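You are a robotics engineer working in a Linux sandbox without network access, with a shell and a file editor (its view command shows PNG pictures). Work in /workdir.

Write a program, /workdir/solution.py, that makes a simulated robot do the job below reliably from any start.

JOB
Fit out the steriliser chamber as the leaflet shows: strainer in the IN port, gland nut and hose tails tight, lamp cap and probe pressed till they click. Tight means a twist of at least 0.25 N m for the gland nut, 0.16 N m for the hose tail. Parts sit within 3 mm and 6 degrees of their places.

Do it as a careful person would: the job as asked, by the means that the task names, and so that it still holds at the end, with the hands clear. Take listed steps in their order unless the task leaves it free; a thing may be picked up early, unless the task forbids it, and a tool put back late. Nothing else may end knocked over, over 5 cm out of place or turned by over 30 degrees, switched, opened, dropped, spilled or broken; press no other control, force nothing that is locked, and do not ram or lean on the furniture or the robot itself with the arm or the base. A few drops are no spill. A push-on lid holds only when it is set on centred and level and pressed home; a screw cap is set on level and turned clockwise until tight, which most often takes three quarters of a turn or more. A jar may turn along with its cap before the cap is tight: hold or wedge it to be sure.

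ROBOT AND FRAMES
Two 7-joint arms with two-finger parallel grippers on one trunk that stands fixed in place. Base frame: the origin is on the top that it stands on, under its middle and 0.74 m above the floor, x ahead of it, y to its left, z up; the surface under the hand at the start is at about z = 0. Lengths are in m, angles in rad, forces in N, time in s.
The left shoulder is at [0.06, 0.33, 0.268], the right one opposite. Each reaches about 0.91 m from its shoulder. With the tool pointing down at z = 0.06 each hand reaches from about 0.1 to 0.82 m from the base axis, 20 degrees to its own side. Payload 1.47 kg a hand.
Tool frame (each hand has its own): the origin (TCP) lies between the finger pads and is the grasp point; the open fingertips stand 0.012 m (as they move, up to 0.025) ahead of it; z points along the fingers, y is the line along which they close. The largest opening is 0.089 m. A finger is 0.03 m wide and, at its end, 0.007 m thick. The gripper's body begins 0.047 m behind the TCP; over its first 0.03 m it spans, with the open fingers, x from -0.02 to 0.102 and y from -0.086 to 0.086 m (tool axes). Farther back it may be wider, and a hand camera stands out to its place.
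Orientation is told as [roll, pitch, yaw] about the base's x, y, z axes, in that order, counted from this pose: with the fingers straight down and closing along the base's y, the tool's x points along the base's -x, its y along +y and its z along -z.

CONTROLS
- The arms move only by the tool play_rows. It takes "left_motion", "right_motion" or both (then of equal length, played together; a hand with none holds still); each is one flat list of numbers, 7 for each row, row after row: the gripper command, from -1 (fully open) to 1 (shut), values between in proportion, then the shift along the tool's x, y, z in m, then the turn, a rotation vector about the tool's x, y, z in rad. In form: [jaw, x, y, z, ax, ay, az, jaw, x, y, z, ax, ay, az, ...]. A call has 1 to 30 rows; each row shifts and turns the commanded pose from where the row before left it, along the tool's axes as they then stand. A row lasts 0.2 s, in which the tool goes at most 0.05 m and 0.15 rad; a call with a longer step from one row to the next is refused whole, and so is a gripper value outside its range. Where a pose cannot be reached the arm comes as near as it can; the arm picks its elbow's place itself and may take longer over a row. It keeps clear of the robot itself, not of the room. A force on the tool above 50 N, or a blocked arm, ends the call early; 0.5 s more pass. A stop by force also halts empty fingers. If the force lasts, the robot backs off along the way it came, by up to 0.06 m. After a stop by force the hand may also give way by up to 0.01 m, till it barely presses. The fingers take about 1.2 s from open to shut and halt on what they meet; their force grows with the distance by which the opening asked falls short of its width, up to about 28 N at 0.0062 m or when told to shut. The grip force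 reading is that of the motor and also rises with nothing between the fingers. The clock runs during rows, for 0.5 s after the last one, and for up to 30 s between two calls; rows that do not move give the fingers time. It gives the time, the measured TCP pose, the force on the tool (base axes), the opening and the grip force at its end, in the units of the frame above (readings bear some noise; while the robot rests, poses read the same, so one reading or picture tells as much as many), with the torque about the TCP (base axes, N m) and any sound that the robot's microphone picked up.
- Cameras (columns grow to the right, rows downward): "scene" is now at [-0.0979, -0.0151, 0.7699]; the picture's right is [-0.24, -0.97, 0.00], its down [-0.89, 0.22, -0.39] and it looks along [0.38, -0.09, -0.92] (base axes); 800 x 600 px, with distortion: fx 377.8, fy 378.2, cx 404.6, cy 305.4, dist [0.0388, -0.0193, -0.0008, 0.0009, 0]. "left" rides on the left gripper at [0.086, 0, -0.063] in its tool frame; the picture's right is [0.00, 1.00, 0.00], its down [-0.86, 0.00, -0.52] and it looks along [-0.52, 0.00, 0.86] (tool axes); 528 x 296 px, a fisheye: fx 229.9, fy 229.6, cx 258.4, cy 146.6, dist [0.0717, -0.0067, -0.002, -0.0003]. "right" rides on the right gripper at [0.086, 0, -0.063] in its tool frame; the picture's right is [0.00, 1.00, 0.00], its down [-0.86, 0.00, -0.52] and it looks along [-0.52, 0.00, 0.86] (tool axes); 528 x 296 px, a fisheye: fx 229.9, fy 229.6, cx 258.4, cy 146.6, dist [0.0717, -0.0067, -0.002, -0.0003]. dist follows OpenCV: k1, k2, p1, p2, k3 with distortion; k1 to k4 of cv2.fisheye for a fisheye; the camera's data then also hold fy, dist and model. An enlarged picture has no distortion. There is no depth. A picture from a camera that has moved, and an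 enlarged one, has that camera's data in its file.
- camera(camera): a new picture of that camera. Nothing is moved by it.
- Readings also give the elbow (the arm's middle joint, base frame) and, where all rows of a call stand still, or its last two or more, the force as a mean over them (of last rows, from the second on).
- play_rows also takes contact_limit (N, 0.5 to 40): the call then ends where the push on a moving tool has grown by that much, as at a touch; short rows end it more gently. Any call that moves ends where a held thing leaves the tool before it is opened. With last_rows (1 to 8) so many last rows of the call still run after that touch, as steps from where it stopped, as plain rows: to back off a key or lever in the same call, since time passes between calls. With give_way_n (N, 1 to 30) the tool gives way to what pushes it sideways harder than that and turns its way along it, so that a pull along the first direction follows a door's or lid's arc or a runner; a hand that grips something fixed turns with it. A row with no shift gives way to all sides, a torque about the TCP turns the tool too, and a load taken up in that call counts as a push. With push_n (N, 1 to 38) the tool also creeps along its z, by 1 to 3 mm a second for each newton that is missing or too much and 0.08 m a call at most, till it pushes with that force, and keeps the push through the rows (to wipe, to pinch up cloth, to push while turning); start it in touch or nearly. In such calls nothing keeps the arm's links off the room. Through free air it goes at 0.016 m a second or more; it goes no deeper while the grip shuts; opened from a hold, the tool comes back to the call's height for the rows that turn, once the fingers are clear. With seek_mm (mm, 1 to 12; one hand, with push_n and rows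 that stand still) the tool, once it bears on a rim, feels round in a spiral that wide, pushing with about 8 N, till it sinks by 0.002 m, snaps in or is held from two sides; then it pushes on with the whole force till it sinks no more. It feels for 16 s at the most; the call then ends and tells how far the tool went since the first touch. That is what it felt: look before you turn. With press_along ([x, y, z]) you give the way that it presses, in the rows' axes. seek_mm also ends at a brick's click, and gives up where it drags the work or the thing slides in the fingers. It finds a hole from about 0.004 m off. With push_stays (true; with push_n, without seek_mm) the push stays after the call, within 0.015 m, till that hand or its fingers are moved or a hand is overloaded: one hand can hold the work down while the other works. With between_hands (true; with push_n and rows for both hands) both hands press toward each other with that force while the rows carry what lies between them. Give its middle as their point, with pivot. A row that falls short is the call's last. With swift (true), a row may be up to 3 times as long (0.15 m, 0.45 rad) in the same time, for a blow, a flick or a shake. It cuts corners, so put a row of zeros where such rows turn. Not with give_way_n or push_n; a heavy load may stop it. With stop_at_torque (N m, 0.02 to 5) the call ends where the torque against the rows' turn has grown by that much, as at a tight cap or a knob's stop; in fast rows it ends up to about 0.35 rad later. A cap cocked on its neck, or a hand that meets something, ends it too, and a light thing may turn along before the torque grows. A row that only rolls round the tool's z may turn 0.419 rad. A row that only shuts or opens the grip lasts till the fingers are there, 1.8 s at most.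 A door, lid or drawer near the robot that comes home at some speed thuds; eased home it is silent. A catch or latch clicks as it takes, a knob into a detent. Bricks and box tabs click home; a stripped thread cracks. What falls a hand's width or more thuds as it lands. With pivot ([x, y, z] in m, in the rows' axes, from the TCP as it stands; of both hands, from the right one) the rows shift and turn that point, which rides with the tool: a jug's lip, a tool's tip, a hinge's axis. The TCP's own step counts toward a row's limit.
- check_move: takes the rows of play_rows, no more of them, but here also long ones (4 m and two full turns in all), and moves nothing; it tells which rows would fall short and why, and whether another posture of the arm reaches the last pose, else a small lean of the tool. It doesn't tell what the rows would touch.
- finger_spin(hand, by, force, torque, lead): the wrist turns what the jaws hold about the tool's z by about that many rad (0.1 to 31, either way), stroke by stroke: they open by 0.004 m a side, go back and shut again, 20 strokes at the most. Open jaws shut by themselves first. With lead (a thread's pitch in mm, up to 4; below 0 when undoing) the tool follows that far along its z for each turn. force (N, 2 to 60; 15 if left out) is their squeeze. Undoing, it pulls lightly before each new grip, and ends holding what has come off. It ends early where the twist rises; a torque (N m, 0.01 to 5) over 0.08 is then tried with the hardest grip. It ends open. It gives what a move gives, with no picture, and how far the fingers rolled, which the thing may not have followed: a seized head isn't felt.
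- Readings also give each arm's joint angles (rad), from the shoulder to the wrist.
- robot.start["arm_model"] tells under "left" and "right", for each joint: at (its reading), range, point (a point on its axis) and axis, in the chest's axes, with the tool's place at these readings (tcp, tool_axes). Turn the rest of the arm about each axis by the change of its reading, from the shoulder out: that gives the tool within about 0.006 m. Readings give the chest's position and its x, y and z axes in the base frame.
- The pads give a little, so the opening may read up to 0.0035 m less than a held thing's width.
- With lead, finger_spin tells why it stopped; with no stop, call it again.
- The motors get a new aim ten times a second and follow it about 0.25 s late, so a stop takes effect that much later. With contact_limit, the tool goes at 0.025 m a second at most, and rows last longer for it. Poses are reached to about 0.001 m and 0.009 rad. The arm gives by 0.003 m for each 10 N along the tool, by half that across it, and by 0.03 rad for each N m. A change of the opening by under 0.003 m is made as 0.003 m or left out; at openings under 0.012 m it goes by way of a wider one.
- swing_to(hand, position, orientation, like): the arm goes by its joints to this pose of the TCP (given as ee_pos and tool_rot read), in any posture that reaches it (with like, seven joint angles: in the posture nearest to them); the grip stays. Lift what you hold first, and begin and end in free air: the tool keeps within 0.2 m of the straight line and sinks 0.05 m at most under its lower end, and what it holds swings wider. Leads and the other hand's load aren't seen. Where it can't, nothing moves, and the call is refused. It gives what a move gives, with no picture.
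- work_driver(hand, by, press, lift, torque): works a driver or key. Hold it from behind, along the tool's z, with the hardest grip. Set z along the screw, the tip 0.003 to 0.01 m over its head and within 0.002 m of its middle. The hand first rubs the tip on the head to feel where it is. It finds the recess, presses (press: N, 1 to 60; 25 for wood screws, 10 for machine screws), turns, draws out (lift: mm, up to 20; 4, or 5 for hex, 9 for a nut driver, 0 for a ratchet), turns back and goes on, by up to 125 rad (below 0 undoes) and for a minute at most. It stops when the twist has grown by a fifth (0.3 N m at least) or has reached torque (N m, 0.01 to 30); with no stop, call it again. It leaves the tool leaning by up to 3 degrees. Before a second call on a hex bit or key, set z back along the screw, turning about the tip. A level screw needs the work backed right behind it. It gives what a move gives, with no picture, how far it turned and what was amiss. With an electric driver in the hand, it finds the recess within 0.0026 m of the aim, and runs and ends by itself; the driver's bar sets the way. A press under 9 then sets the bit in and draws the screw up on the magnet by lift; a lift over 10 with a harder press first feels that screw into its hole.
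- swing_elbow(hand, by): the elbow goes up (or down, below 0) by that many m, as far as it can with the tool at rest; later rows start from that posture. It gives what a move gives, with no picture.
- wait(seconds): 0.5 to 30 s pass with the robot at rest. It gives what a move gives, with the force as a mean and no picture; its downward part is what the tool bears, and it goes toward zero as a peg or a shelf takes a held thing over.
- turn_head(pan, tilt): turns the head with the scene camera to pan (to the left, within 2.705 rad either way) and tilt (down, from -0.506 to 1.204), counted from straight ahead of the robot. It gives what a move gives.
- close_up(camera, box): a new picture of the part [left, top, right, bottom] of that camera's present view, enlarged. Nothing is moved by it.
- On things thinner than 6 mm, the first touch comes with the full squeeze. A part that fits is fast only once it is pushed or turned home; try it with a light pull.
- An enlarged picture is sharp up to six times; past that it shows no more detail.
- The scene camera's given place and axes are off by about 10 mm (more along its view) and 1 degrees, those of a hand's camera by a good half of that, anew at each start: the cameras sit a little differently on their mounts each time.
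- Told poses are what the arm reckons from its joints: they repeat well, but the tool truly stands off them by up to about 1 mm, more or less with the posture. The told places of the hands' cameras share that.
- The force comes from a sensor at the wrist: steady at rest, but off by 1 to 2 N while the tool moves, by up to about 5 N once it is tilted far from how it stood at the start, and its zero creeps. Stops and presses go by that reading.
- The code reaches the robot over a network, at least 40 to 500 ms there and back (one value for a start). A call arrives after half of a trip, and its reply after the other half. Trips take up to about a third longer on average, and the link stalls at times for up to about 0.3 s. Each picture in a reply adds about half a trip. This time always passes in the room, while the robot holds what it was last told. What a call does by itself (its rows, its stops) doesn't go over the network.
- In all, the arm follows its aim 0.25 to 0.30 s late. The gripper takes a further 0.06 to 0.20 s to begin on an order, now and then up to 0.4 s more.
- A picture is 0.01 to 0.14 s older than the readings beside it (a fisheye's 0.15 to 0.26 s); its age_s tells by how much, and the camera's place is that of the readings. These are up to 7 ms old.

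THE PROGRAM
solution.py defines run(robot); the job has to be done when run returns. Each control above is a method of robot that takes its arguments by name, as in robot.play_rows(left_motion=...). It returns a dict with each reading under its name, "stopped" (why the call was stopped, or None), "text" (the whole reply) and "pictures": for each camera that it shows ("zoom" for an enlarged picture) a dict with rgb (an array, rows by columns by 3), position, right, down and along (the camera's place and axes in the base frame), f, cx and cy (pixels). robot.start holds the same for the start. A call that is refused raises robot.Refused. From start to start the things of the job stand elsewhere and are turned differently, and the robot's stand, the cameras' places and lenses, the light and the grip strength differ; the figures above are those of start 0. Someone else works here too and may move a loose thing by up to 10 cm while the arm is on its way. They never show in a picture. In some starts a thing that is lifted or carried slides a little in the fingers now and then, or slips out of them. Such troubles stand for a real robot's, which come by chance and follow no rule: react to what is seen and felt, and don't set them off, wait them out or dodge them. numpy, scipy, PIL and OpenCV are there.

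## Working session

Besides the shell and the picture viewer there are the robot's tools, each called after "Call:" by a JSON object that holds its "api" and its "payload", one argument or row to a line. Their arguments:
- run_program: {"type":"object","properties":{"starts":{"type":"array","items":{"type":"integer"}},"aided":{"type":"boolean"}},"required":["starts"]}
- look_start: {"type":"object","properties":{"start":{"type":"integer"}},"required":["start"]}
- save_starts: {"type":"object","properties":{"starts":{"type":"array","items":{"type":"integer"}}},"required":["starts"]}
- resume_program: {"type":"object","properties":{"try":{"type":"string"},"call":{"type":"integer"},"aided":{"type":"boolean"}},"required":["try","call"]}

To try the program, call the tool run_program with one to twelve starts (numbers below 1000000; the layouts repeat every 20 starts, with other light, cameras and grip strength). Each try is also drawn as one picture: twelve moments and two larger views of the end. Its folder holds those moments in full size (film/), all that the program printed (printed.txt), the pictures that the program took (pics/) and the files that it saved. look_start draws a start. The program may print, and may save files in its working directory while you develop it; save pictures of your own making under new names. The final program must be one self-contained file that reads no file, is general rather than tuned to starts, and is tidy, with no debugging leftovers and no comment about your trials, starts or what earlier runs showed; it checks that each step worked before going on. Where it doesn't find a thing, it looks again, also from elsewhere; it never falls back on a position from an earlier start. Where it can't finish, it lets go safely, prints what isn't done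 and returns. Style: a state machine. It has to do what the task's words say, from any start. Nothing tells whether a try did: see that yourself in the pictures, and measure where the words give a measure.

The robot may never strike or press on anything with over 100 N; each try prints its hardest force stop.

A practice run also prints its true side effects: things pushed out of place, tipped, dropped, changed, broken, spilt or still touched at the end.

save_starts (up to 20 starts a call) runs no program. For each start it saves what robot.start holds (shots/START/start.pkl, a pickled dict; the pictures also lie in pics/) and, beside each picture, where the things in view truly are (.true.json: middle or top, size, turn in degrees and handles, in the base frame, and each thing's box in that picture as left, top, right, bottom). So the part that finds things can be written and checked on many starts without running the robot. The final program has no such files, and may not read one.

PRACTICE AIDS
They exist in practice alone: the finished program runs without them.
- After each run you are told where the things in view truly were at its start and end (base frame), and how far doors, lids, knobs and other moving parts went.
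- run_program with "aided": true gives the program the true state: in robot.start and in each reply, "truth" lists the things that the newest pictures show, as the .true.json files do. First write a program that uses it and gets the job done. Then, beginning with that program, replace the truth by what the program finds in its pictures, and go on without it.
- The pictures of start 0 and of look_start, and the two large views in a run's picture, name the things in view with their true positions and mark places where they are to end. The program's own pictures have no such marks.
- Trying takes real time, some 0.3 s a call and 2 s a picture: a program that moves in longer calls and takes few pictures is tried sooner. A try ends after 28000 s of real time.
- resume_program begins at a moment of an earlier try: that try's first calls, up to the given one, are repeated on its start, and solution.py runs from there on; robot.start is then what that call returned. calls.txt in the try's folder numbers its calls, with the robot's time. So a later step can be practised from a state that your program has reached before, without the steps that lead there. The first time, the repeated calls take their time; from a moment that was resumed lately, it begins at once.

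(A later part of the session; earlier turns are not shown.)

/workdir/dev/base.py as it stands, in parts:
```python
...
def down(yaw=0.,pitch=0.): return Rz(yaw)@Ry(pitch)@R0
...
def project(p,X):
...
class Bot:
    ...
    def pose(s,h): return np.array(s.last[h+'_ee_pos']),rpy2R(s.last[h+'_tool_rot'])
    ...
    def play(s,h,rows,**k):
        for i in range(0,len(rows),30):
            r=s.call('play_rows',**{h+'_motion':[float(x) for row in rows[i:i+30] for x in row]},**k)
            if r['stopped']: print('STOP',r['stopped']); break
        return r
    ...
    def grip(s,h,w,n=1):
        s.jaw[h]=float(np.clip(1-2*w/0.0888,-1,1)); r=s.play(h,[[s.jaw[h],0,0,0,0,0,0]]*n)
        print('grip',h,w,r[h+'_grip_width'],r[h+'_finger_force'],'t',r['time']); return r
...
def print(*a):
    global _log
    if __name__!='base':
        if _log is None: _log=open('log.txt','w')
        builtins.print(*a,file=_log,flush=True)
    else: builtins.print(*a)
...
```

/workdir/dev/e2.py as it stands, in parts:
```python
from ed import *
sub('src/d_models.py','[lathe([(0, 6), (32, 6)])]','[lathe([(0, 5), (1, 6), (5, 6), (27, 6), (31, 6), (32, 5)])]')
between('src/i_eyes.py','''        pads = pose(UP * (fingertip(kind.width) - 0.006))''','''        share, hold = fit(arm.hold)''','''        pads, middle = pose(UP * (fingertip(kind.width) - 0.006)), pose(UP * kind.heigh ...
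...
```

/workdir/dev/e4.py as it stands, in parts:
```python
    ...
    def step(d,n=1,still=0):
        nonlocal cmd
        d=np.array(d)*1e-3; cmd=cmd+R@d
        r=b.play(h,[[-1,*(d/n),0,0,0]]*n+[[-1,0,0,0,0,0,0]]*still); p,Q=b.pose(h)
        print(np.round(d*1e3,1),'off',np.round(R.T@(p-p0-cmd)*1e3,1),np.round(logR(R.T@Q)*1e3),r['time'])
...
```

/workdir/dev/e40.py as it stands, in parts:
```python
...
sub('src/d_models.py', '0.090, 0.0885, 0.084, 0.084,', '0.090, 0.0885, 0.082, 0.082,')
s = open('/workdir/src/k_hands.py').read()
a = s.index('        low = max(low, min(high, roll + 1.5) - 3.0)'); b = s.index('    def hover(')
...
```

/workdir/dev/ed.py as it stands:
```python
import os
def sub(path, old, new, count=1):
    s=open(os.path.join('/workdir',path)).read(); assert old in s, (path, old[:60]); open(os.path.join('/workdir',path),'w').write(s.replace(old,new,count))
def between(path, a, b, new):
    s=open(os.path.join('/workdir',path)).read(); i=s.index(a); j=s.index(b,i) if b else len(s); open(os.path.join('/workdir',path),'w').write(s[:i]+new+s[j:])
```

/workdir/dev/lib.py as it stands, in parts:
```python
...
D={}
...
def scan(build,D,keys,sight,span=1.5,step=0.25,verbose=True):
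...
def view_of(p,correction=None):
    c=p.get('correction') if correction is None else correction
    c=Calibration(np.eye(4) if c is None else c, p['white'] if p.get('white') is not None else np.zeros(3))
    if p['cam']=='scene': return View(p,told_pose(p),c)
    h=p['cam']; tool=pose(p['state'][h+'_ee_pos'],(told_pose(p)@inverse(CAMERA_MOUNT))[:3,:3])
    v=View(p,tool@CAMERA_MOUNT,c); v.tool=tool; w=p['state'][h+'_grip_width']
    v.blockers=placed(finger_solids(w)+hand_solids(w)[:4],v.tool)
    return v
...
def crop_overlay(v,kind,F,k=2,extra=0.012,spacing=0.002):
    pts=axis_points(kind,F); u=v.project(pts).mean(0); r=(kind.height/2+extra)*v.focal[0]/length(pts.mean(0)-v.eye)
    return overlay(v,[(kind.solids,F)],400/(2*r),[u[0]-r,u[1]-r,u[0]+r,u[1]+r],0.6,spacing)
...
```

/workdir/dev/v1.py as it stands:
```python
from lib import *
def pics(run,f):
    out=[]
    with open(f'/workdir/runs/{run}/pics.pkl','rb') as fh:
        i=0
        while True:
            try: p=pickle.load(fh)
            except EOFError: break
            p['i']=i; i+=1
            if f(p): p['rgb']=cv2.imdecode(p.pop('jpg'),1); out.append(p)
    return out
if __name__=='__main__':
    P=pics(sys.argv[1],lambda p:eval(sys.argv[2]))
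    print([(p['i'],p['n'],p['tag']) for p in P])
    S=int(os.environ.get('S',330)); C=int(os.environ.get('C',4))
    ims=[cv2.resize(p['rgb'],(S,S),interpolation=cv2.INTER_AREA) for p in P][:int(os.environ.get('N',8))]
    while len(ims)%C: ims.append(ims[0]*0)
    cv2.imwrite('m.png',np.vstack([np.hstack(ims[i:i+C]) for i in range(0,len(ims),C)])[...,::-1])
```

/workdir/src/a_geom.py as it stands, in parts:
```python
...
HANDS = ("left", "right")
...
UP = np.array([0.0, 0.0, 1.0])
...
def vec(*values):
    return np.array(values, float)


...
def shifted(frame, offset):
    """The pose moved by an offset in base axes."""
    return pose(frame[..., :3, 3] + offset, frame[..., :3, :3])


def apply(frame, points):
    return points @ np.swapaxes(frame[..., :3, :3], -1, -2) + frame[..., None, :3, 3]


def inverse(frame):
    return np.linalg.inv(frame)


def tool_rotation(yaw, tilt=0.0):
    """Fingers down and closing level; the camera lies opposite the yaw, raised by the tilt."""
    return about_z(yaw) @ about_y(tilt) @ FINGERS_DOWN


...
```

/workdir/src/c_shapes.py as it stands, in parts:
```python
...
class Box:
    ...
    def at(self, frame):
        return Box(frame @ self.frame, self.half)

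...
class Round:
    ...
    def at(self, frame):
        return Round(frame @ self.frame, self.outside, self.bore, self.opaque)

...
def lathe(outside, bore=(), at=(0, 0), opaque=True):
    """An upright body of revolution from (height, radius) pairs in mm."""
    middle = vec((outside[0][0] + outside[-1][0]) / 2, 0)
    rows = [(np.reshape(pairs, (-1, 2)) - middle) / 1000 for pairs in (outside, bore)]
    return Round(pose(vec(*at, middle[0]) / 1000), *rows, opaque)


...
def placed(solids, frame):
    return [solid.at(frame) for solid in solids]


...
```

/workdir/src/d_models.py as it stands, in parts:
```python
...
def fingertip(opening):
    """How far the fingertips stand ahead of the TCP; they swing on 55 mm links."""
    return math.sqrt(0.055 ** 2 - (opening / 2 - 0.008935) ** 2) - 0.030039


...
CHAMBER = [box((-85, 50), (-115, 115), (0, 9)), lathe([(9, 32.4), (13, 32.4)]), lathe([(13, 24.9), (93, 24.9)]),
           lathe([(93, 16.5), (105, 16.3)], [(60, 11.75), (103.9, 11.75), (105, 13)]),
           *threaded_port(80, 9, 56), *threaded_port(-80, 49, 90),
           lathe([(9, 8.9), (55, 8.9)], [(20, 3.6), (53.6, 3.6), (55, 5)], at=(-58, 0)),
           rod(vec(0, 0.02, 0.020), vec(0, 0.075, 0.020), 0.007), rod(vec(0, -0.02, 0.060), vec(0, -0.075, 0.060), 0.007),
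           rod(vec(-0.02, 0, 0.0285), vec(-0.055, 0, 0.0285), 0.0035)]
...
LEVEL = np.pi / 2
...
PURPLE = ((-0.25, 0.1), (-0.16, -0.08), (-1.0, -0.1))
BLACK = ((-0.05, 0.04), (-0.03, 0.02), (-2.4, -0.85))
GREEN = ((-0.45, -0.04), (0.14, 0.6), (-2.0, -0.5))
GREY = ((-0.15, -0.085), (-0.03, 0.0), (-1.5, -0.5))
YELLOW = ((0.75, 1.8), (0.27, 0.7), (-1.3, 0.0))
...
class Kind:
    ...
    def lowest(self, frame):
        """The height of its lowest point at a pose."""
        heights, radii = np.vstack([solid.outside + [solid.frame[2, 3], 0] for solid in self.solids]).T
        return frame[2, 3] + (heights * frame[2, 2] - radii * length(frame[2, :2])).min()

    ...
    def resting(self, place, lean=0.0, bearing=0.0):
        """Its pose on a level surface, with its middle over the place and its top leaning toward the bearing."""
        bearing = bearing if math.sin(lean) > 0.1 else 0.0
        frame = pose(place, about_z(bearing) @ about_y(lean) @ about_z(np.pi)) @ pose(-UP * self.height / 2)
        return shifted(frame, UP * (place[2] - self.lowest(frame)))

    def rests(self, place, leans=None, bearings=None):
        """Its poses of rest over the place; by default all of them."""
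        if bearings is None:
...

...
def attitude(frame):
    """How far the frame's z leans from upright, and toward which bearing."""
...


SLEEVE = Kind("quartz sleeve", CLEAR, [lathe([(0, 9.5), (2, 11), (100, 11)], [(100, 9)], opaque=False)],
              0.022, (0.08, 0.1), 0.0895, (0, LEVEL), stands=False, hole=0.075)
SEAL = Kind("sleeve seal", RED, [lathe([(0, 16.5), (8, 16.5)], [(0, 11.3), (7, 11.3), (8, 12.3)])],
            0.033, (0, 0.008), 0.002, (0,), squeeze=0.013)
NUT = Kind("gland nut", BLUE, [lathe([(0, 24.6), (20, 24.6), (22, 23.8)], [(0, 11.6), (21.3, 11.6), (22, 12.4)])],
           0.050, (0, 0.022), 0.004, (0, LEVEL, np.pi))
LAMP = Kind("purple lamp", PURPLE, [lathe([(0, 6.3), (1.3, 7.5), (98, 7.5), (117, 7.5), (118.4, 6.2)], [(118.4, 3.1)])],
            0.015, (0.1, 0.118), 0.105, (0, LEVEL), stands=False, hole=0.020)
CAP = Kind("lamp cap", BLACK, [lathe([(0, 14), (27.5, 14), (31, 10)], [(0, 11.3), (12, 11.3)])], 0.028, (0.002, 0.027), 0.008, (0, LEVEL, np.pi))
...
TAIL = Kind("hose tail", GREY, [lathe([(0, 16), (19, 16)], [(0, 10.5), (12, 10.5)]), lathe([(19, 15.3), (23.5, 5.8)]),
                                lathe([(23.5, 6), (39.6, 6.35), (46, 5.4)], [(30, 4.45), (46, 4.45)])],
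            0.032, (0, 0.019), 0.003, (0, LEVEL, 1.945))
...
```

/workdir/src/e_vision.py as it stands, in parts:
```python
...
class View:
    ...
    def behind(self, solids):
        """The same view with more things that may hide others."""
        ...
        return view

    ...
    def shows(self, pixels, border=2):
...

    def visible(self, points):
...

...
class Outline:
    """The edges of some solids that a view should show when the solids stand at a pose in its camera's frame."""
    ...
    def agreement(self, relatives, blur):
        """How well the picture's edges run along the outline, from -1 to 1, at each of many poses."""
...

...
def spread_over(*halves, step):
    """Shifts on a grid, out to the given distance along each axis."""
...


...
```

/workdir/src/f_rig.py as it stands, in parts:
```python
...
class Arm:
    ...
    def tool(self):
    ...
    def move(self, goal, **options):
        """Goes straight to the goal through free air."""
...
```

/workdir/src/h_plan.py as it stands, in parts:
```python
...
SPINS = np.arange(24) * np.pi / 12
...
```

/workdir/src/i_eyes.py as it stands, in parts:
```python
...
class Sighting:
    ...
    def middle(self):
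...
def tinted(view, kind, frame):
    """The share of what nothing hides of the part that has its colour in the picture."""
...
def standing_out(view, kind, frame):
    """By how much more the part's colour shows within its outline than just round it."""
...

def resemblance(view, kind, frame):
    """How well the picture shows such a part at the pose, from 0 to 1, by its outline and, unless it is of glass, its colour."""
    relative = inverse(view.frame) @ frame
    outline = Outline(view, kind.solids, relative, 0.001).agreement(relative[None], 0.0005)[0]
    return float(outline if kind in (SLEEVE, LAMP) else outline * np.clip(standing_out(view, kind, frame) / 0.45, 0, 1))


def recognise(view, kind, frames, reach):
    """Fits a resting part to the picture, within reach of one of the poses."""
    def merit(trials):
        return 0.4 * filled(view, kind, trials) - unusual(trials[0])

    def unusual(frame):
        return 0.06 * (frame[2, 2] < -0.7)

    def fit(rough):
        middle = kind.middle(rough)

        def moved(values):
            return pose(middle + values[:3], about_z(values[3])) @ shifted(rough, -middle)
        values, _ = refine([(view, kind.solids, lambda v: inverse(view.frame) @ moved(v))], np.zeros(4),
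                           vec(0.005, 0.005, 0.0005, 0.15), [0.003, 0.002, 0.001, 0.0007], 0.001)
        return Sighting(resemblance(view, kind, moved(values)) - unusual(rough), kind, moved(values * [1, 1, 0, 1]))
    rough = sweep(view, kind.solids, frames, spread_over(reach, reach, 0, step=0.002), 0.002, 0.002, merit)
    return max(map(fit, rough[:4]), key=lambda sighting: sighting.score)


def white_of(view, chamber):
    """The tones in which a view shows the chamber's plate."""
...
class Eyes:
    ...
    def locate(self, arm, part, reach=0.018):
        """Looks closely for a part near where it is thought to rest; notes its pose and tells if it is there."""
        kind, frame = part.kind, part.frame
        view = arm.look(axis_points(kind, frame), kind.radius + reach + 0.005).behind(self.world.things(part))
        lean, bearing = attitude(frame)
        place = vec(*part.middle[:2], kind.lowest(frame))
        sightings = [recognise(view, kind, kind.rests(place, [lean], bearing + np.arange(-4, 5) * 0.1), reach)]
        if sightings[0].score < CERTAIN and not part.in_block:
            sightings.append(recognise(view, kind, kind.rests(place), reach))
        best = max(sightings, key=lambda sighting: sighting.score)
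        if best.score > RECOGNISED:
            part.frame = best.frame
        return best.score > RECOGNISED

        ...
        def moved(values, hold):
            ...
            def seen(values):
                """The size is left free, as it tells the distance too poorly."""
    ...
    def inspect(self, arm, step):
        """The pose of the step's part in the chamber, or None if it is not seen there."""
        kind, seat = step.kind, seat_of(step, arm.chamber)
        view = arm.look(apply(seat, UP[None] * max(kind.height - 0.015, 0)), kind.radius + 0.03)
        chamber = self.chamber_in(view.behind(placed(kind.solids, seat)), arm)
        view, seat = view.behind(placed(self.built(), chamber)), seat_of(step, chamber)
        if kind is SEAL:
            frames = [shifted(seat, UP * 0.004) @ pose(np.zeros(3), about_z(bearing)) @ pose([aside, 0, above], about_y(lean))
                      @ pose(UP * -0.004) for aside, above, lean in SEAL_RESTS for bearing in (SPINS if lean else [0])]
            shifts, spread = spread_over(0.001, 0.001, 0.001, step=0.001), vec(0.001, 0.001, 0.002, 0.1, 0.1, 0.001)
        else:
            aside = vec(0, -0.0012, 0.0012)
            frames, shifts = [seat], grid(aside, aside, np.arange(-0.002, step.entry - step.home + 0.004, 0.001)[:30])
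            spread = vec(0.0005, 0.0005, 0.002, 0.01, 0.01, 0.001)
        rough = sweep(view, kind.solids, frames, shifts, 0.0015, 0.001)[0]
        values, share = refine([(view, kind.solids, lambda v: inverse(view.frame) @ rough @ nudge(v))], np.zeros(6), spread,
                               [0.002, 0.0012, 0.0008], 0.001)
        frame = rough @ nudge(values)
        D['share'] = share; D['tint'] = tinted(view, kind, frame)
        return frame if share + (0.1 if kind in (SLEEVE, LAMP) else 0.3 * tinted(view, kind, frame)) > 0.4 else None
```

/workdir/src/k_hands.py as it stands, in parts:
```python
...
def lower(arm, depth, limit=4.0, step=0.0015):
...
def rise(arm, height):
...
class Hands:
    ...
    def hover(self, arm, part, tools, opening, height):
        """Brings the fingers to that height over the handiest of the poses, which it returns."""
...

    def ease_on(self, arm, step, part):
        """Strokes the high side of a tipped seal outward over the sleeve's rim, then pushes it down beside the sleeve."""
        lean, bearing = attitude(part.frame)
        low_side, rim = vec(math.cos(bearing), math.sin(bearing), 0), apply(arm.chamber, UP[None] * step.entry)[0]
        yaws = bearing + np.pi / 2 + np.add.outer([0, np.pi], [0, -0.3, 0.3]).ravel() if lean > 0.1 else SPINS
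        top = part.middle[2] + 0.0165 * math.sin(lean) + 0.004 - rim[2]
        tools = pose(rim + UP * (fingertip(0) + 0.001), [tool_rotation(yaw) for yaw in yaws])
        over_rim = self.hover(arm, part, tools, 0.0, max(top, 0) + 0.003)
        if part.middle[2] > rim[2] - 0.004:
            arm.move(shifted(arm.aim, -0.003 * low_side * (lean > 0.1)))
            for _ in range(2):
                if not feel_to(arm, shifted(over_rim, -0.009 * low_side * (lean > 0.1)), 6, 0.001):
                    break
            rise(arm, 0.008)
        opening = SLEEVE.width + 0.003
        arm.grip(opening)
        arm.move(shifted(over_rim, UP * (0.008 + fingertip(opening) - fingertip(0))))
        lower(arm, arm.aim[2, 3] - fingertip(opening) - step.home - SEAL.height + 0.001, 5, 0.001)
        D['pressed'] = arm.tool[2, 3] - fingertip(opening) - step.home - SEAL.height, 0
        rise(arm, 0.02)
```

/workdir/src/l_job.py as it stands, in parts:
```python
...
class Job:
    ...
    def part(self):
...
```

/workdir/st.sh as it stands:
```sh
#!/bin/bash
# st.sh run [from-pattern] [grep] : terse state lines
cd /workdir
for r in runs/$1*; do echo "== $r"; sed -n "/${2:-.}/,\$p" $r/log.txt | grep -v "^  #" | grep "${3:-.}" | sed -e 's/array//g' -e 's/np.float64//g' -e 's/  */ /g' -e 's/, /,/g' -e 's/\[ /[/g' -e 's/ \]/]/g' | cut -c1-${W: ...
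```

View /workdir/dev/m.png

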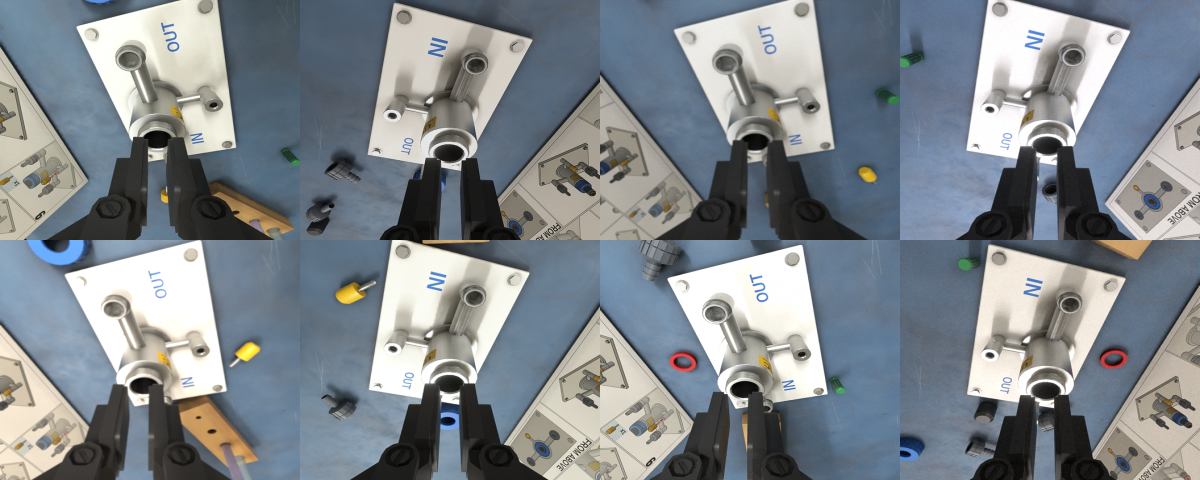

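```bash
cd /workdir/dev; python3 - <<'E'
from ed import *
between('src/i_eyes.py','def white_of','class Eyes:','''def white_of(view, chamber):
    """The tones in which a view shows the chamber's plate; its hue is told only where it is not burnt out."""
    points = apply(chamber, spread_over(0.06, 0.105, 0, step=0.003) + vec(-0.0175, 0, 0.009))
    points = points[view.behind(placed(CHAMBER[1:], chamber)).visible(points)]
    tones, brightest = view.at(view.tones(), points), view.at(view.rgb, points).max(1)
    return np.r_[np.median(tones[brightest <= max(243, np.percentile(brightest, 8)), :2], 0), np.median(tones[:, 2])]


''')
E
cat > w2.py <<'E'
from v1 import *
for run in ['031_start4','031_start10','032_start5','032_start6','032_start8','032_start9','032_start12','032_start13','032_start15','028_start0','028_start2']:
    P=pics(run,lambda p:p['cam']!='scene' and ('calibrate' in p['tag'] or 'overview' in p['tag'] or 'locate' in p['tag']))
    for h in HANDS:
        cal=[p for p in P if p['cam']==h and 'calibrate' in p['tag']][:4]; rest=[p for p in P if p['cam']==h and 'calibrate' not in p['tag']]
        if not rest: continue
        white=white_of(view_of(cal[2],rest[0]['correction']),rest[0]['chamber']); s=''; seen=set()
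        for p in rest:
            if 'locate' not in p['tag']: continue
            p['white']=white; v=view_of(p)
            for name,F,fitted in p['parts']:
                k=KINDS[name]
                if k in (TAIL,CAP) and F is not None and not fitted and v.shows(v.project(k.middle(F)),60) and v.visible(k.middle(F)[None])[0]:
                    key=(name,*np.round(k.middle(F)[:2]/0.02))
                    if key in seen: continue
                    seen.add(key)
                    lean,b=attitude(F); r=recognise(v,k,k.rests(vec(*k.middle(F)[:2],k.lowest(F)),[lean],b+np.arange(-4,5)*0.1),0.018)
                    rel=inverse(v.frame)@r.frame; o=Outline(v,k.solids,rel,0.001).agreement(rel[None],0.0005)[0]
                    t=np.median(v.at(v.tones(),apply(r.frame,k.core)),0)-white
                    s+=f" | {name[-4:]} o{o:.2f} s{standing_out(v,k,r.frame):.2f} {t[0]:.2f},{t[1]:.2f},{t[2]:.1f}"
        print(run[-7:],h[0],white.round(2),s,flush=True)
E
python3 w2.py 2>&1 | sed 's/  */ /g'
```

```text
_start4 l [0.18 0.01 5.46] | tail o0.54 s0.71 -0.12,-0.01,-0.9 | tail o0.56 s0.62 -0.18,-0.02,-0.7
_start4 r [0.13 0.02 5.47] | cap o0.62 s0.38 -0.17,-0.02,-1.5 | cap o0.55 s0.60 -0.04,-0.01,-1.2 | tail o0.52 s0.59 -0.14,-0.02,-0.7 | tail o0.52 s0.59 -0.17,-0.02,-1.1
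start10 l [0.01 0.03 5.51] | tail o0.54 s0.72 -0.15,-0.02,-0.9 | tail o0.56 s0.63 -0.18,-0.02,-1.0 | tail o0.56 s0.72 -0.15,-0.02,-0.9 | tail o0.62 s0.65 -0.17,-0.01,-1.2
start10 r [0.08 0.03 5.52] | cap o0.65 s0.39 -0.13,-0.01,-1.5 | cap o0.67 s0.62 -0.03,-0.01,-1.2
_start5 l [0.08 0.03 5.47] 
_start5 r [0.07 0.01 5.38] | cap o0.66 s0.62 -0.03,-0.01,-1.3 | tail o0.46 s0.86 -0.12,-0.01,-0.9 | tail o0.55 s0.61 -0.18,-0.02,-1.1 | tail o0.53 s0.77 -0.13,-0.02,-0.8 | tail o0.58 s0.71 -0.16,-0.01,-1.1
_start6 l [0.12 0.02 5.47] 
_start6 r [0.04 0.02 5.34] 
_start8 l [0.04 0.01 5.4 ] 
_start8 r [ 0.03 -0.01 5.58] 
_start9 l [0.13 0.01 5.59] | tail o0.57 s0.64 -0.13,-0.02,-1.0
_start9 r [0.08 0.02 5.55] | cap o0.75 s0.60 -0.04,-0.01,-1.2 | tail o0.54 s0.52 -0.13,-0.02,-1.1 | tail o0.54 s0.82 -0.14,-0.02,-0.8 | tail o0.55 s0.58 -0.19,-0.02,-1.1 | tail o0.57 s0.55 -0.14,-0.02,-0.8
start12 l [0.09 0.03 5.45] 
start12 r [0.14 0.02 5.35] | cap o0.65 s0.68 -0.02,-0.01,-1.2 | cap o0.59 s0.54 -0.06,-0.01,-1.3 | cap o0.70 s0.61 -0.03,-0.01,-1.1 | tail o0.51 s0.72 -0.13,-0.01,-0.7 | tail o0.56 s0.65 -0.16,-0.01,-0.9 | tail o0.40 s0.82 -0.14,-0.02,-0.6 | tail o0.49 s0.61 -0.18,-0.02,-0.8
start13 l [0.09 0.01 5.56] | tail o0.34 s0.80 -0.15,-0.02,-0.9
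start13 r [0.02 0.01 5.42] | cap o0.57 s0.45 -0.11,-0.01,-1.8 | tail o0.43 s0.90 -0.12,-0.01,-0.9 | tail o0.53 s0.61 -0.12,-0.02,-0.8 | tail o0.45 s0.83 -0.13,-0.02,-1.1 | tail o0.45 s0.85 -0.13,-0.02,-0.9
start15 l [0.06 0.02 5.57] 
start15 r [0.09 0.01 5.5 ] 
_start0 l [0.18 0.01 5.37] 
_start0 r [-0.05 0.03 5.46] | cap o0.64 s0.64 -0.01,-0.01,-1.2 | tail o0.13 s0.01 -0.32,0.00,-0.8 | tail o0.54 s0.79 -0.09,-0.01,-1.0 | tail o0.54 s0.88 -0.13,-0.01,-0.8
_start2 l [0.06 0.03 5.48] | tail o0.43 s0.84 -0.12,-0.01,-1.1 | cap o0.56 s0.71 -0.04,-0.01,-1.2
_start2 r [0.08 0.02 5.47] | cap o0.59 s0.60 -0.05,-0.01,-1.3 | tail o0.48 s0.64 -0.15,-0.02,-0.8 | tail o0.54 s0.58 -0.18,-0.01,-1.2
```

```bash
cd /workdir/dev; python3 - <<'E'
from ed import *
between('src/k_hands.py','    def ease_on',None,'''    def ease_on(self, arm, step, part):
        """Wipes a seal that is caught on the sleeve's rim level and centred, or pushes one that is past the rim down."""
        lean, bearing = attitude(part.frame)
        high_side, rim = -vec(math.cos(bearing), math.sin(bearing), 0), apply(arm.chamber, UP[None] * step.entry)[0]
        caught = lean > 0.3 or part.middle[2] > rim[2]
        opening = 0.0 if caught else SLEEVE.width + 0.003
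        yaws = bearing + np.add.outer([0, np.pi], [0, -0.3, 0.3]).ravel() if lean > 0.1 else SPINS
        top = part.middle[2] + SEAL.radius * math.sin(lean) + SEAL.height / 2 * math.cos(lean) - rim[2]
        tools = pose(rim + UP * (fingertip(opening) + 0.001), [tool_rotation(yaw) for yaw in yaws])
        self.hover(arm, part, tools, opening, max(top, 0) + 0.002)
        if caught:
            drag = 0.0278 * (1 - math.cos(lean)) + 0.008 * math.sin(lean) + 0.0012
            turns = np.arange(1, 18) * 0.7
            circles = 0.0014 * np.minimum(turns / 4, 1)[:, None] * np.c_[np.sin(turns), np.cos(turns), 0 * turns]
            path = np.vstack([np.outer(np.linspace(0, drag, 11), high_side), drag * high_side + circles])
            arm.move(shifted(arm.aim, -0.002 * high_side))
            lower(arm, 0.006, 2, 0.001)
            arm.play([np.r_[shift @ arm.aim[:3, :3], 0, 0, 0] for shift in np.diff(path, axis=0)], push_n=3)
            arm.aim = arm.tool
        else:
            lower(arm, arm.aim[2, 3] - fingertip(opening) - step.home - SEAL.height + 0.001, 5, 0.001)
        D['pressed'] = arm.tool[2, 3] - fingertip(opening), 0
        rise(arm, 0.02)
''')
sub('src/i_eyes.py','''        return frame if share + (0.1 if kind in (SLEEVE, LAMP) else 0.3 * tinted(view, kind, frame)) > 0.4 else None''',
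'''        return frame if share + (0.25 if kind in (SLEEVE, LAMP) else min(0.6 * tinted(view, kind, frame), 0.3)) > 0.55 else None''')
sub('src/i_eyes.py','''def resemblance(view, kind, frame):
    """How well the picture shows such a part at the pose, from 0 to 1, by its outline and, unless it is of glass, its colour."""''',
'''def resemblance(view, kind, frame, expected):
    """How well the picture shows such a part at the pose, from 0 to 1.

    Its colour counts for less where the part is expected, and not at all if it is of glass."""''')
sub('src/i_eyes.py','''    return float(outline if kind in (SLEEVE, LAMP) else outline * np.clip(standing_out(view, kind, frame) / 0.45, 0, 1))''',
'''    colour = 1 if kind in (SLEEVE, LAMP) else np.clip(standing_out(view, kind, frame) / 0.45, 0, 1)
    return float(outline * (0.6 + 0.4 * colour if expected else colour))''')
sub('src/i_eyes.py','def recognise(view, kind, frames, reach):','def recognise(view, kind, frames, reach, expected=False):')
sub('src/i_eyes.py','resemblance(view, kind, moved(values)) -','resemblance(view, kind, moved(values), expected) -')
sub('src/i_eyes.py','np.arange(-4, 5) * 0.1), reach)]','np.arange(-4, 5) * 0.1), reach, True)]')
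sub('src/i_eyes.py','kind.rests(place), reach))','kind.rests(place), reach, True))')
sub('src/d_models.py','0.033, (0, 0.008), 0.002, (0,), squeeze','0.033, (0, 0.008), 0.002, (0, LEVEL), squeeze')
sub('src/k_hands.py','''        if kind is SEAL:
            arm.grip(kind.width + 0.008)''','''        if kind is SEAL and part.upright:
            arm.grip(kind.width + 0.008)''')
sub('src/d_models.py','BLACK = ((-0.05, 0.04),','BLACK = ((-0.065, 0.03),')
sub('src/d_models.py','GREY = ((-0.15, -0.085),','GREY = ((-0.165, -0.095),')
E
cd /workdir; ./st.sh 032_start15 "INJECT" | head -40; cd dev; S=300 N=8 python3 v1.py 032_start15 "'locate' in p['tag'] and p['tag'].startswith('nut') and p['i']%2==0"
```

```text
== runs/032_start15
INJECT gland nut [358.7 -88.6 147.]
PRINT INSERT: the gland nut is not in the hand
STATE recover nut call 167 time 290.5 real 1143 cpu 160 MB 399
STATE find_parts nut call 169 time 294.9 real 1153 cpu 160 MB 399
BOXES (([406.7,219.5]),79) [([630.8,-479.7])] leaflet [605. -76.7] chamber [369.4 -20.]
ASSIGN nut:0.49@131,-55 lamp:0.81@410,238 cap:0.84@316,-166 strainer:0.66@272,72 tail:0.59@325,-278 tail:0.45@418,-155 probe:0.45@542,259
STATE choose nut call 187 time 305.2 real 1253 cpu 195 MB 399
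PLAN gland nut left tilt -2.12 cost 2.2 fits False take [146. -59.3 26.8] put [144.2 -100. 39.6]
STATE take nut call 187 time 305.2 real 1255 cpu 197 MB 399
LOCATE gland nut True 0.44 [136.7 -57.4 11.] err [-0.3 -0.4 0.] (180,[0.0,0.022]) [0. 0.]
STATE choose nut call 194 time 346.1 real 1337 cpu 198 MB 399
PLAN gland nut left tilt 0.0 cost 1.5 fits True take [136.7 -57.4 26.6] put [369.4 -20. 123.6]
STATE take nut call 194 time 346.1 real 1338 cpu 198 MB 399
LOCATE gland nut True 0.44 [137.2 -57. 11.] err [0.2 0. 0.] (180,[0.0,0.022]) [180. -0.]
STATE choose nut call 197 time 350.1 real 1349 cpu 199 MB 399
PLAN gland nut left tilt -2.12 cost 2.1 fits False take [151.7 -60.9 26.8] put [144.2 -100. 39.6]
STATE take nut call 197 time 350.1 real 1351 cpu 201 MB 399
LOCATE gland nut True 0.43 [136.7 -57.1 11.] err [-0.3 -0.1 0.] (180,[0.0,0.022]) [0. 0.]
STATE choose nut call 200 time 356.0 real 1366 cpu 201 MB 399
PLAN gland nut left tilt 0.0 cost 1.4 fits True take [136.7 -57.1 26.6] put [369.4 -20. 123.6]
STATE take nut call 200 time 356.0 real 1367 cpu 202 MB 399
LOCATE gland nut True 0.44 [137.5 -57.1 11.] err [0.5 -0.1 0.] (180,[0.0,0.022]) [180. -0.]
STATE choose nut call 203 time 360.1 real 1378 cpu 202 MB 399
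PLAN gland nut left tilt -2.12 cost 2.1 fits False take [152. -61. 26.8] put [144.2 -100. 39.6]
STATE take nut call 203 time 360.1 real 1381 cpu 204 MB 399
LOCATE gland nut True 0.43 [136.6 -57.1 11.] err [-0.4 -0.1 0.] (180,[0.0,0.022]) [0. 0.]
STATE choose nut call 206 time 366.1 real 1394 cpu 205 MB 399
PLAN gland nut left tilt 0.0 cost 1.5 fits True take [136.6 -57.1 26.6] put [369.4 -20. 123.6]
STATE take nut call 206 time 366.1 real 1394 cpu 205 MB 399
LOCATE gland nut True 0.44 [137.3 -57.1 11.] err [0.3 -0.1 0.] (180,[0.0,0.022]) [180. -0.]
STATE choose nut call 209 time 370.3 real 1406 cpu 206 MB 399
PLAN gland nut left tilt -2.12 cost 2.1 fits False take [151.8 -61. 26.8] put [144.2 -100. 39.6]
STATE take nut call 209 time 370.3 real 1408 cpu 208 MB 399
LOCATE gland nut True 0.43 [136.7 -57. 11.] err [-0.3 -0. 0.] (180,[0.0,0.022]) [0. 0.]
STATE choose nut call 212 time 376.3 real 1421 cpu 209 MB 399
PLAN gland nut left tilt 0.0 cost 1.4 fits True take [136.7 -57. 26.6] put [369.4 -20. 123.6]
STATE take nut call 212 time 376.3 real 1421 cpu 209 MB 399
LOCATE gland nut True 0.44 [137.3 -57.3 11.] err [0.3 -0.3 0.] (180,[0.0,0.022]) [180. -0.]
STATE choose nut call 215 time 380.4 real 1431 cpu 210 MB 399
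[(46, 152, 'nut:approach>locate'), (60, 194, 'nut:approach>locate'), (62, 200, 'nut:approach>locate'), (64, 206, 'nut:approach>locate'), (66, 212, 'nut:approach>locate'), (68, 218, 'nut:approach>locate'), (70, 224, 'nut:approach>locate'), (72, 230, 'nut:approach>locate')]
```

View /workdir/dev/m.png

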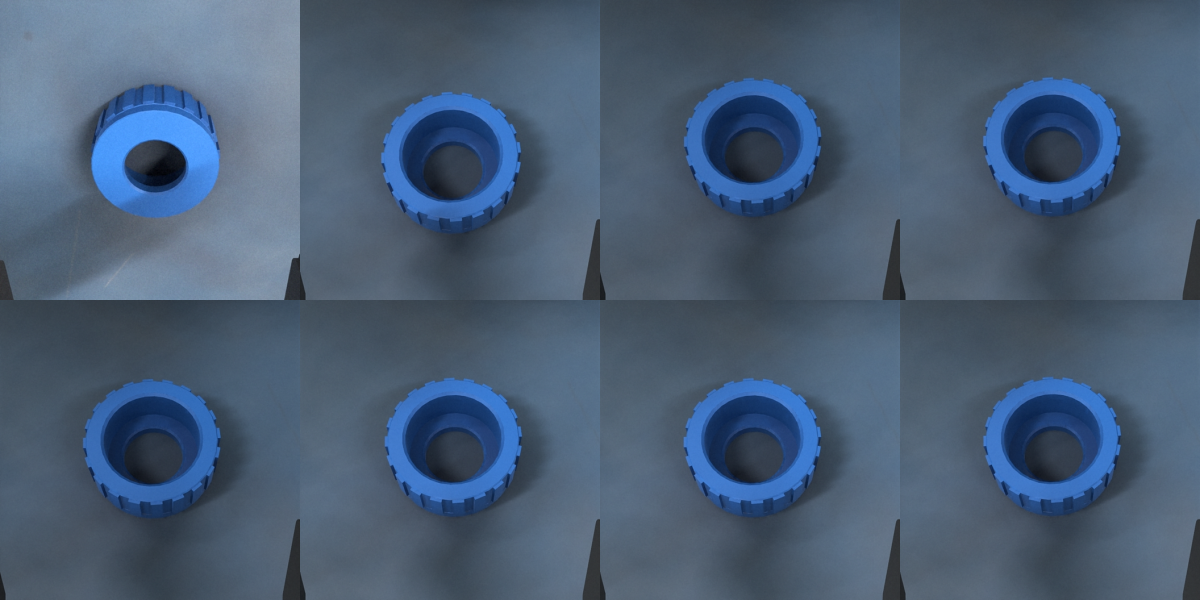

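```bash
cd /workdir/dev; cat > w3.py <<'E'
from v1 import *
P=pics('032_start15',lambda p:'locate' in p['tag'] and p['tag'].startswith('nut'))
def build(D): return [lathe([(0,24.6),(20,24.6),(22,23.8)],[(0,D['c']),(0.8,D['r']),(D['h'],D['r']),(D['h']+0.01,D['s']),(D['h']+0.8,11.6),(21.3,11.6),(22,12.4)])]
D0=dict(c=17.8,r=16.9,h=14,s=12.4)
S=[]
for p in P[1:5]:
    v=view_of(p); F=NUT.resting([0.137,-0.057,0],np.pi); r=recognise(v,NUT,[F],0.004); S.append((v,r.frame))
for k,sp in (('c',1),('r',1),('h',3),('s',1),('h',1.5)): scan(build,D0,[k],S,span=sp)
NUT.solids=build(D0)
for p in P[:4]:
    v=view_of(p); F=[q[1] for q in p['parts'] if q[0]==NUT.name][0]; m=NUT.middle(F)*[1,1,0]
    print([round(recognise(v,NUT,[NUT.resting(m,l)],0.012,True).score,2) for l in (0,np.pi)])
cv2.imwrite('m.png',crop_overlay(S[0][0],NUT,S[0][1],extra=0.02,spacing=0.003)[...,::-1])
E
python3 w3.py
```

```text
c 17.8 -> 18.8 contrast 1.046
r 16.9 -> 17.59 contrast 1.162
h 14 -> 16.34 contrast 1.133
s 12.4 -> 11.4 contrast 1.026
h 16.34 -> 16.56 contrast 1.034
[np.float64(0.62), np.float64(0.22)]
[np.float64(0.67), np.float64(0.15)]
[np.float64(0.39), np.float64(0.58)]
[np.float64(0.36), np.float64(0.6)]Traceback (most recent call last):
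  File "/workdir/dev/w3.py", line 13, in <module>
    cv2.imwrite('m.png',crop_overlay(S[0][0],NUT,S[0][1],extra=0.02,spacing=0.003)[...,::-1])
                        ~~~~~~~~~~~~^^^^^^^^^^^^^^^^^^^^^^^^^^^^^^^^^^^^^^^^^^^^^^
  File "/workdir/dev/lib.py", line 74, in crop_overlay
    return overlay(v,[(kind.solids,F)],400/(2*r),[u[0]-r,u[1]-r,u[0]+r,u[1]+r],0.6,spacing)
  File "/workdir/dev/lib.py", line 12, in overlay
    im=cv2.resize(im,None,fx=k,fy=k,interpolation=cv2.INTER_CUBIC)
cv2.error: OpenCV(4.12.0) /io/opencv/modules/imgproc/src/resize.cpp:4208: error: (-215:Assertion failed) !ssize.empty() in function 'resize'
```

View /workdir/dev/m.png

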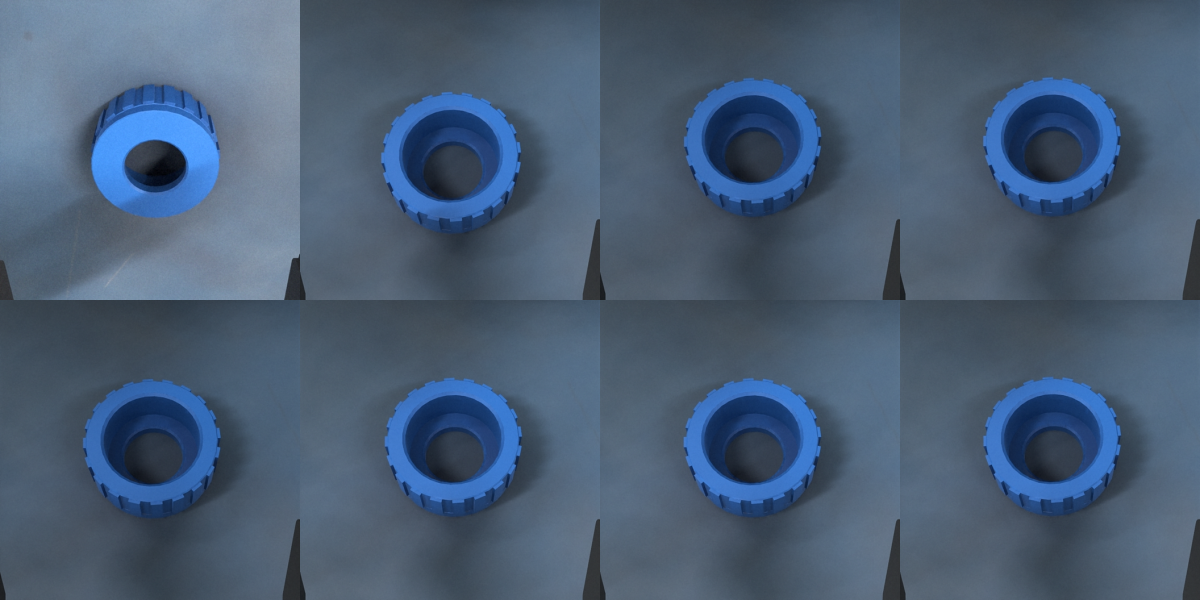

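```bash
cd /workdir/dev; python3 - <<'E'
from ed import *
sub('src/d_models.py','''[lathe([(0, 24.6), (20, 24.6), (22, 23.8)], [(0, 11.6), (21.3, 11.6), (22, 12.4)])],''',
'''[lathe([(0, 24.6), (20, 24.6), (22, 23.8)],
                                     [(0, 18.5), (0.8, 17.6), (16.5, 17.6), (16.6, 11.6), (21.3, 11.6), (22, 12.4)])],''')
sub('src/i_eyes.py','''        sightings = [recognise(view, kind, kind.rests(place, [lean], bearing + np.arange(-4, 5) * 0.1), reach, True)]
''','''        leans = [lean] if math.sin(lean) > 0.1 else [rest for rest in kind.leans if math.sin(rest) < 0.1]
        sightings = [recognise(view, kind, kind.rests(place, leans, bearing + np.arange(-4, 5) * 0.1), reach, True)]
''')
E
cat > w4.py <<'E'
from v1 import *
for run in ['031_start4','031_start10','032_start5','032_start9','032_start12','032_start13','032_start15','028_start0','028_start2']:
    s=''
    for p in pics(run,lambda p:'locate' in p['tag'] and p['tag'][:3] in('cap','nut'))[:5]:
        v=view_of(p); k=CAP if p['tag'][:3]=='cap' else NUT; F=[q[1] for q in p['parts'] if q[0]==k.name][0]
        if F is None or not v.shows(v.project(k.middle(F)),40): continue
        m=vec(*k.middle(F)[:2],k.lowest(F)); t=[t for t in p['truth'] if t['name']==k.name]
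        s+=f" | {k.name[-3:]} "+' '.join(f"{recognise(v,k,[k.resting(m,l)],0.012,True).score:.2f}" for l in (0,np.pi))+f" est{math.degrees(attitude(F)[0]):.0f}"
    print(run,s,flush=True)
E
python3 w4.py; cd ..; ./st.sh 032_start11 INJECT | head -20; ls runs/032_start11/cp_*choose* | tail -20 | tr '\n' ' '
```

```text
031_start4  | nut 0.65 0.23 est0 | nut 0.70 0.16 est0 | cap 0.60 0.21 est0 | cap 0.55 0.28 est0
031_start10  | nut 0.71 0.28 est0 | nut 0.74 0.21 est0 | cap 0.68 0.23 est0 | cap 0.67 0.30 est0
032_start5  | nut 0.75 0.26 est0 | cap 0.67 0.27 est0
032_start9  | nut 0.78 0.25 est0 | nut 0.77 0.26 est0 | cap 0.75 0.33 est0
032_start12  | nut 0.72 0.22 est0 | cap 0.65 0.35 est0 | cap 0.14 0.13 est90 | cap 0.71 0.29 est0
032_start13  | nut 0.71 0.19 est0 | cap 0.68 0.27 est0
032_start15  | nut 0.63 0.23 est0 | nut 0.68 0.22 est0 | nut 0.39 0.59 est180 | nut 0.38 0.61 est0 | nut 0.39 0.59 est180
028_start0  | nut 0.69 0.27 est0 | nut 0.77 0.25 est0 | cap 0.64 0.30 est0
028_start2  | nut 0.72 0.26 est0 | cap 0.56 0.24 est0 | cap 0.59 0.24 est0
== runs/032_start11
INJECT purple lamp [323.5 -75.8 148.1]
HEARD 'thud' 0
PRINT INSERT: the purple lamp is not in the hand
STATE recover lamp call 301 time 613.9 real 2081 cpu 146 MB 400
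STATE find_parts lamp call 301 time 613.9 real 2081 cpu 146 MB 400
BOXES (([283.1,184.]),97) [([581.3,-581.3])] leaflet [559.9 -59.9] chamber [321. -120.7]
ASSIGN lamp:0.72@390,-57 cap:0.90@392,-388 strainer:0.77@203,20 tail:0.41@220,-183 tail:0.29@216,-67 probe:0.60@401,98
STATE choose lamp call 320 time 659.1 real 2251 cpu 207 MB 400
PLAN purple lamp NONE
PRINT CHOOSE: there is no way to take the purple lamp
STATE recover lamp call 320 time 659.1 real 2260 cpu 216 MB 400
STATE find_parts lamp call 321 time 676.0 real 2292 cpu 216 MB 400
BOXES (([283.1,184.]),97) [([581.3,-581.3])] leaflet [559.9 -59.9] chamber [321. -120.7]
ASSIGN lamp:0.72@390,-58 cap:0.90@392,-388 strainer:0.76@203,20 tail:0.41@220,-183 tail:0.28@217,-67 probe:0.60@401,98
STATE choose lamp call 339 time 718.9 real 2469 cpu 302 MB 400
PLAN purple lamp NONE
PRINT CHOOSE: there is no way to take the purple lamp
STATE recover lamp call 339 time 718.9 real 2479 cpu 313 MB 400
STATE find_parts lamp call 340 time 739.8 real 2524 cpu 313 MB 400
runs/032_start11/cp_105_choose.pkl runs/032_start11/cp_123_choose.pkl runs/032_start11/cp_162_choose.pkl runs/032_start11/cp_213_choose.pkl runs/032_start11/cp_228_choose.pkl runs/032_start11/cp_288_choose.pkl runs/032_start11/cp_320_choose.pkl runs/032_start11/cp_339_choose.pkl runs/032_start11/cp_358_choose.pkl runs/032_start11/cp_377_choose.pkl runs/032_start11/cp_396_choose.pkl runs/032_start11/cp_52_choose.pkl runs/032_start11/cp_73_choose.pkl 
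```

```bash
cd /workdir; grep -n "PRINT" runs/032_start14/log.txt | cut -c1-200 | head -12; n=$(grep -n "STATE screw nut" runs/032_start14/log.txt | head -1 | cut -d: -f1); sed -n "$n,\$p" runs/032_start14/log.txt | grep -v "# pic" | sed -e 's/play_ //' -e 's/, /,/g' -e 's/  */ /g' | cut -c1-420 | head -24
```

```text
114:PRINT TAKE: the sleeve seal is not in the hand
198:PRINT INSERT: the sleeve seal is not in the hand
311:PRINT SCREW: the left hand fell short
316:PRINT CHECK: no free way for the left arm
322:PRINT CHECK: the left arm's swing fell short: stopped (left hand): the force on the tool passed its limit at 50 N (the readings are from after the stop); the commanded pose is now the measured one
432:PRINT INSERT: the lamp cap is not in the hand
496:PRINT TAKE: no free way for the left arm
682:PRINT TAKE: the hose tail is not where it was
740:PRINT TAKE: the hose tail is not where it was
797:PRINT TAKE: the hose tail is not where it was
842:PRINT TAKE: the hose tail is not where it was
918:PRINT TAKE: the hose tail is not where it was
STATE screw nut call 261 time 552.9 real 1859 cpu 234 MB 400
 # 262 555.7 l (8,[-0.0,0.3,0.3],[0.0,-0.0,0.8]) {'stop_at_torque': 0.12} p [320.7,-69.8,128.7] [-0.002,-0.003,-2.892] F [0.7,-0.2,1.1] T [0.03,0.1,0.02] w 0.05 22.4 left joints allow a turn about the tool's z of: [4.363,-1.745]
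 # 263 556.8 l (1,[0.0,0.0,0.0],[0.0,0.0,0.0]) p [320.7,-69.8,128.6] [-0.002,-0.003,-2.892] F [0.4,-0.2,1.0] T [0.04,0.07,0.0] w 0.058 0.0 left joints allow a turn about the tool's z of: [4.363,-1.745]
 # 264 561.2 l (9,[-0.1,-0.2,-0.5],[-0.0,0.0,-2.85]) p [320.3,-68.8,129.5] [0.0,0.0,-0.304] F [0.3,-0.2,0.6] T [0.04,0.05,-0.01] w 0.058 0.0 left hand out of reach,approached as far as the arm can: row 9 (row 9: the arm would meet the robot's body; short by 0.0 m and 0.262 rad) | left joints allow a turn about the tool's z of: [6.283,0.0]
 # 265 562.1 l (1,[-0.2,-0.8,0.3],[0.0,0.0,-0.26]) p [320.2,-68.9,129.6] [0.0,0.0,-0.304] F [0.2,0.0,0.7] T [0.01,0.03,-0.01] w 0.058 0.1 left hand out of reach,approached as far as the arm can: row 1 (row 1: the arm would meet the robot's body; short by 0.001 m and 0.262 rad) | left joints allow a turn about the tool's z of: [6.283,0.0]
PRINT SCREW: the left hand fell short
STATE recover nut call 265 time 562.1 real 1888 cpu 234 MB 400
 # 266 563.2 l (1,[0.0,0.0,0.0],[0.0,0.0,0.0]) p [320.2,-68.9,129.5] [0.0,0.0,-0.304] F [0.3,0.1,0.7] T [0.0,0.05,0.0] w 0.066 0.0 left joints allow a turn about the tool's z of: [6.283,0.0]
 # 267 567.2 l (13,[0.0,0.0,-60.0],[0.0,0.0,0.0]) {'contact_limit': 10} p [319.8,-70.0,188.8] [0.0,0.0,-0.304] F [0.1,0.0,0.5] T [0.0,0.02,0.0] w 0.066 0.0 left joints allow a turn about the tool's z of: [6.283,0.0]
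STATE check nut call 267 time 567.2 real 1900 cpu 234 MB 400
PRINT CHECK: no free way for the left arm
STATE recover nut call 267 time 567.2 real 1900 cpu 235 MB 400
 # 268 568.8 l (1,[0.0,0.0,0.0],[0.0,0.0,0.0]) p [319.9,-69.9,188.7] [0.002,0.0,-0.304] F [0.2,-0.1,0.7] T [0.02,0.04,-0.01] w 0.074 0.0 left joints allow a turn about the tool's z of: [6.283,0.0]
 # 269 570.5 l (13,[0.0,0.0,-60.0],[0.0,0.0,0.0]) {'contact_limit': 10} p [320.0,-69.8,208.1] [0.0,0.0,-0.304] F [0.2,-0.2,0.7] T [0.04,0.04,0.0] w 0.074 0.1 left hand out of reach,approached as far as the arm can: row 5 (row 5: the arm would meet the robot's body; short by 0.004 m and 0.0 rad) | left joints allow a turn about the tool's z of: [6.283,0.0]
STATE check nut call 269 time 570.5 real 1908 cpu 235 MB 400
 # 270 572.2 swing l p [335.5,-8.0,130.7] [-0.26,0.348,-0.56] F [0.8,0.1,1.1] T [-0.01,0.02,0.02] w 0.0852 0.2 stops so far: 1,the hardest at 50 N | stopped (left hand): the force on the tool passed its limit at 50 N (the readings are from after the stop); the commanded pose is now the measured one
PRINT CHECK: the left arm's swing fell short: stopped (left hand): the force on the tool passed its limit at 50 N (the readings are from after the stop); the commanded pose is now the measured one
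STATE recover nut call 270 time 572.2 real 1914 cpu 235 MB 400
 # 271 573.1 l (1,[0.0,0.0,0.0],[0.0,0.0,0.0]) p [335.1,-9.0,130.2] [-0.241,0.354,-0.555] F [0.6,0.5,2.0] T [-0.04,0.03,0.01] w 0.0888 0.3 left joints allow a turn about the tool's z of: [6.109,-0.349] | stops so far: 1,the hardest at 50 N
 # 272 576.5 l (13,[20.5,-14.5,-54.5],[0.0,0.0,0.0]) {'contact_limit': 10} p [335.0,-10.5,190.3] [-0.239,0.354,-0.553] F [0.4,-0.2,0.4] T [0.02,0.03,0.01] w 0.0888 0.0 left joints allow a turn about the tool's z of: [6.109,-0.349] | stops so far: 1,the hardest at 50 N
STATE check nut call 272 time 576.5 real 1925 cpu 235 MB 400
 # 273 579.1 swing l p [434.9,350.3,186.4] [-0.525,-0.337,-1.171] F [0.3,-0.2,0.7] T [0.05,0.0,-0.01] w 0.0888 0.0 stops so far: 1,the hardest at 50 N
 # 274 581.7 swing l p [239.1,642.5,318.4] [0.004,0.0,-2.093] F [0.5,-0.2,0.6] T [0.03,0.08,0.0] w 0.0888 0.1 stops so far: 1,the hardest at 50 N
 # 275 585.1 swing r p [311.6,-66.7,266.5] [0.002,0.197,-0.399] F [0.2,0.0,0.0] T [0.0,0.03,-0.01] w 0.0248 0.1 stops so far: 1,the hardest at 50 N
```

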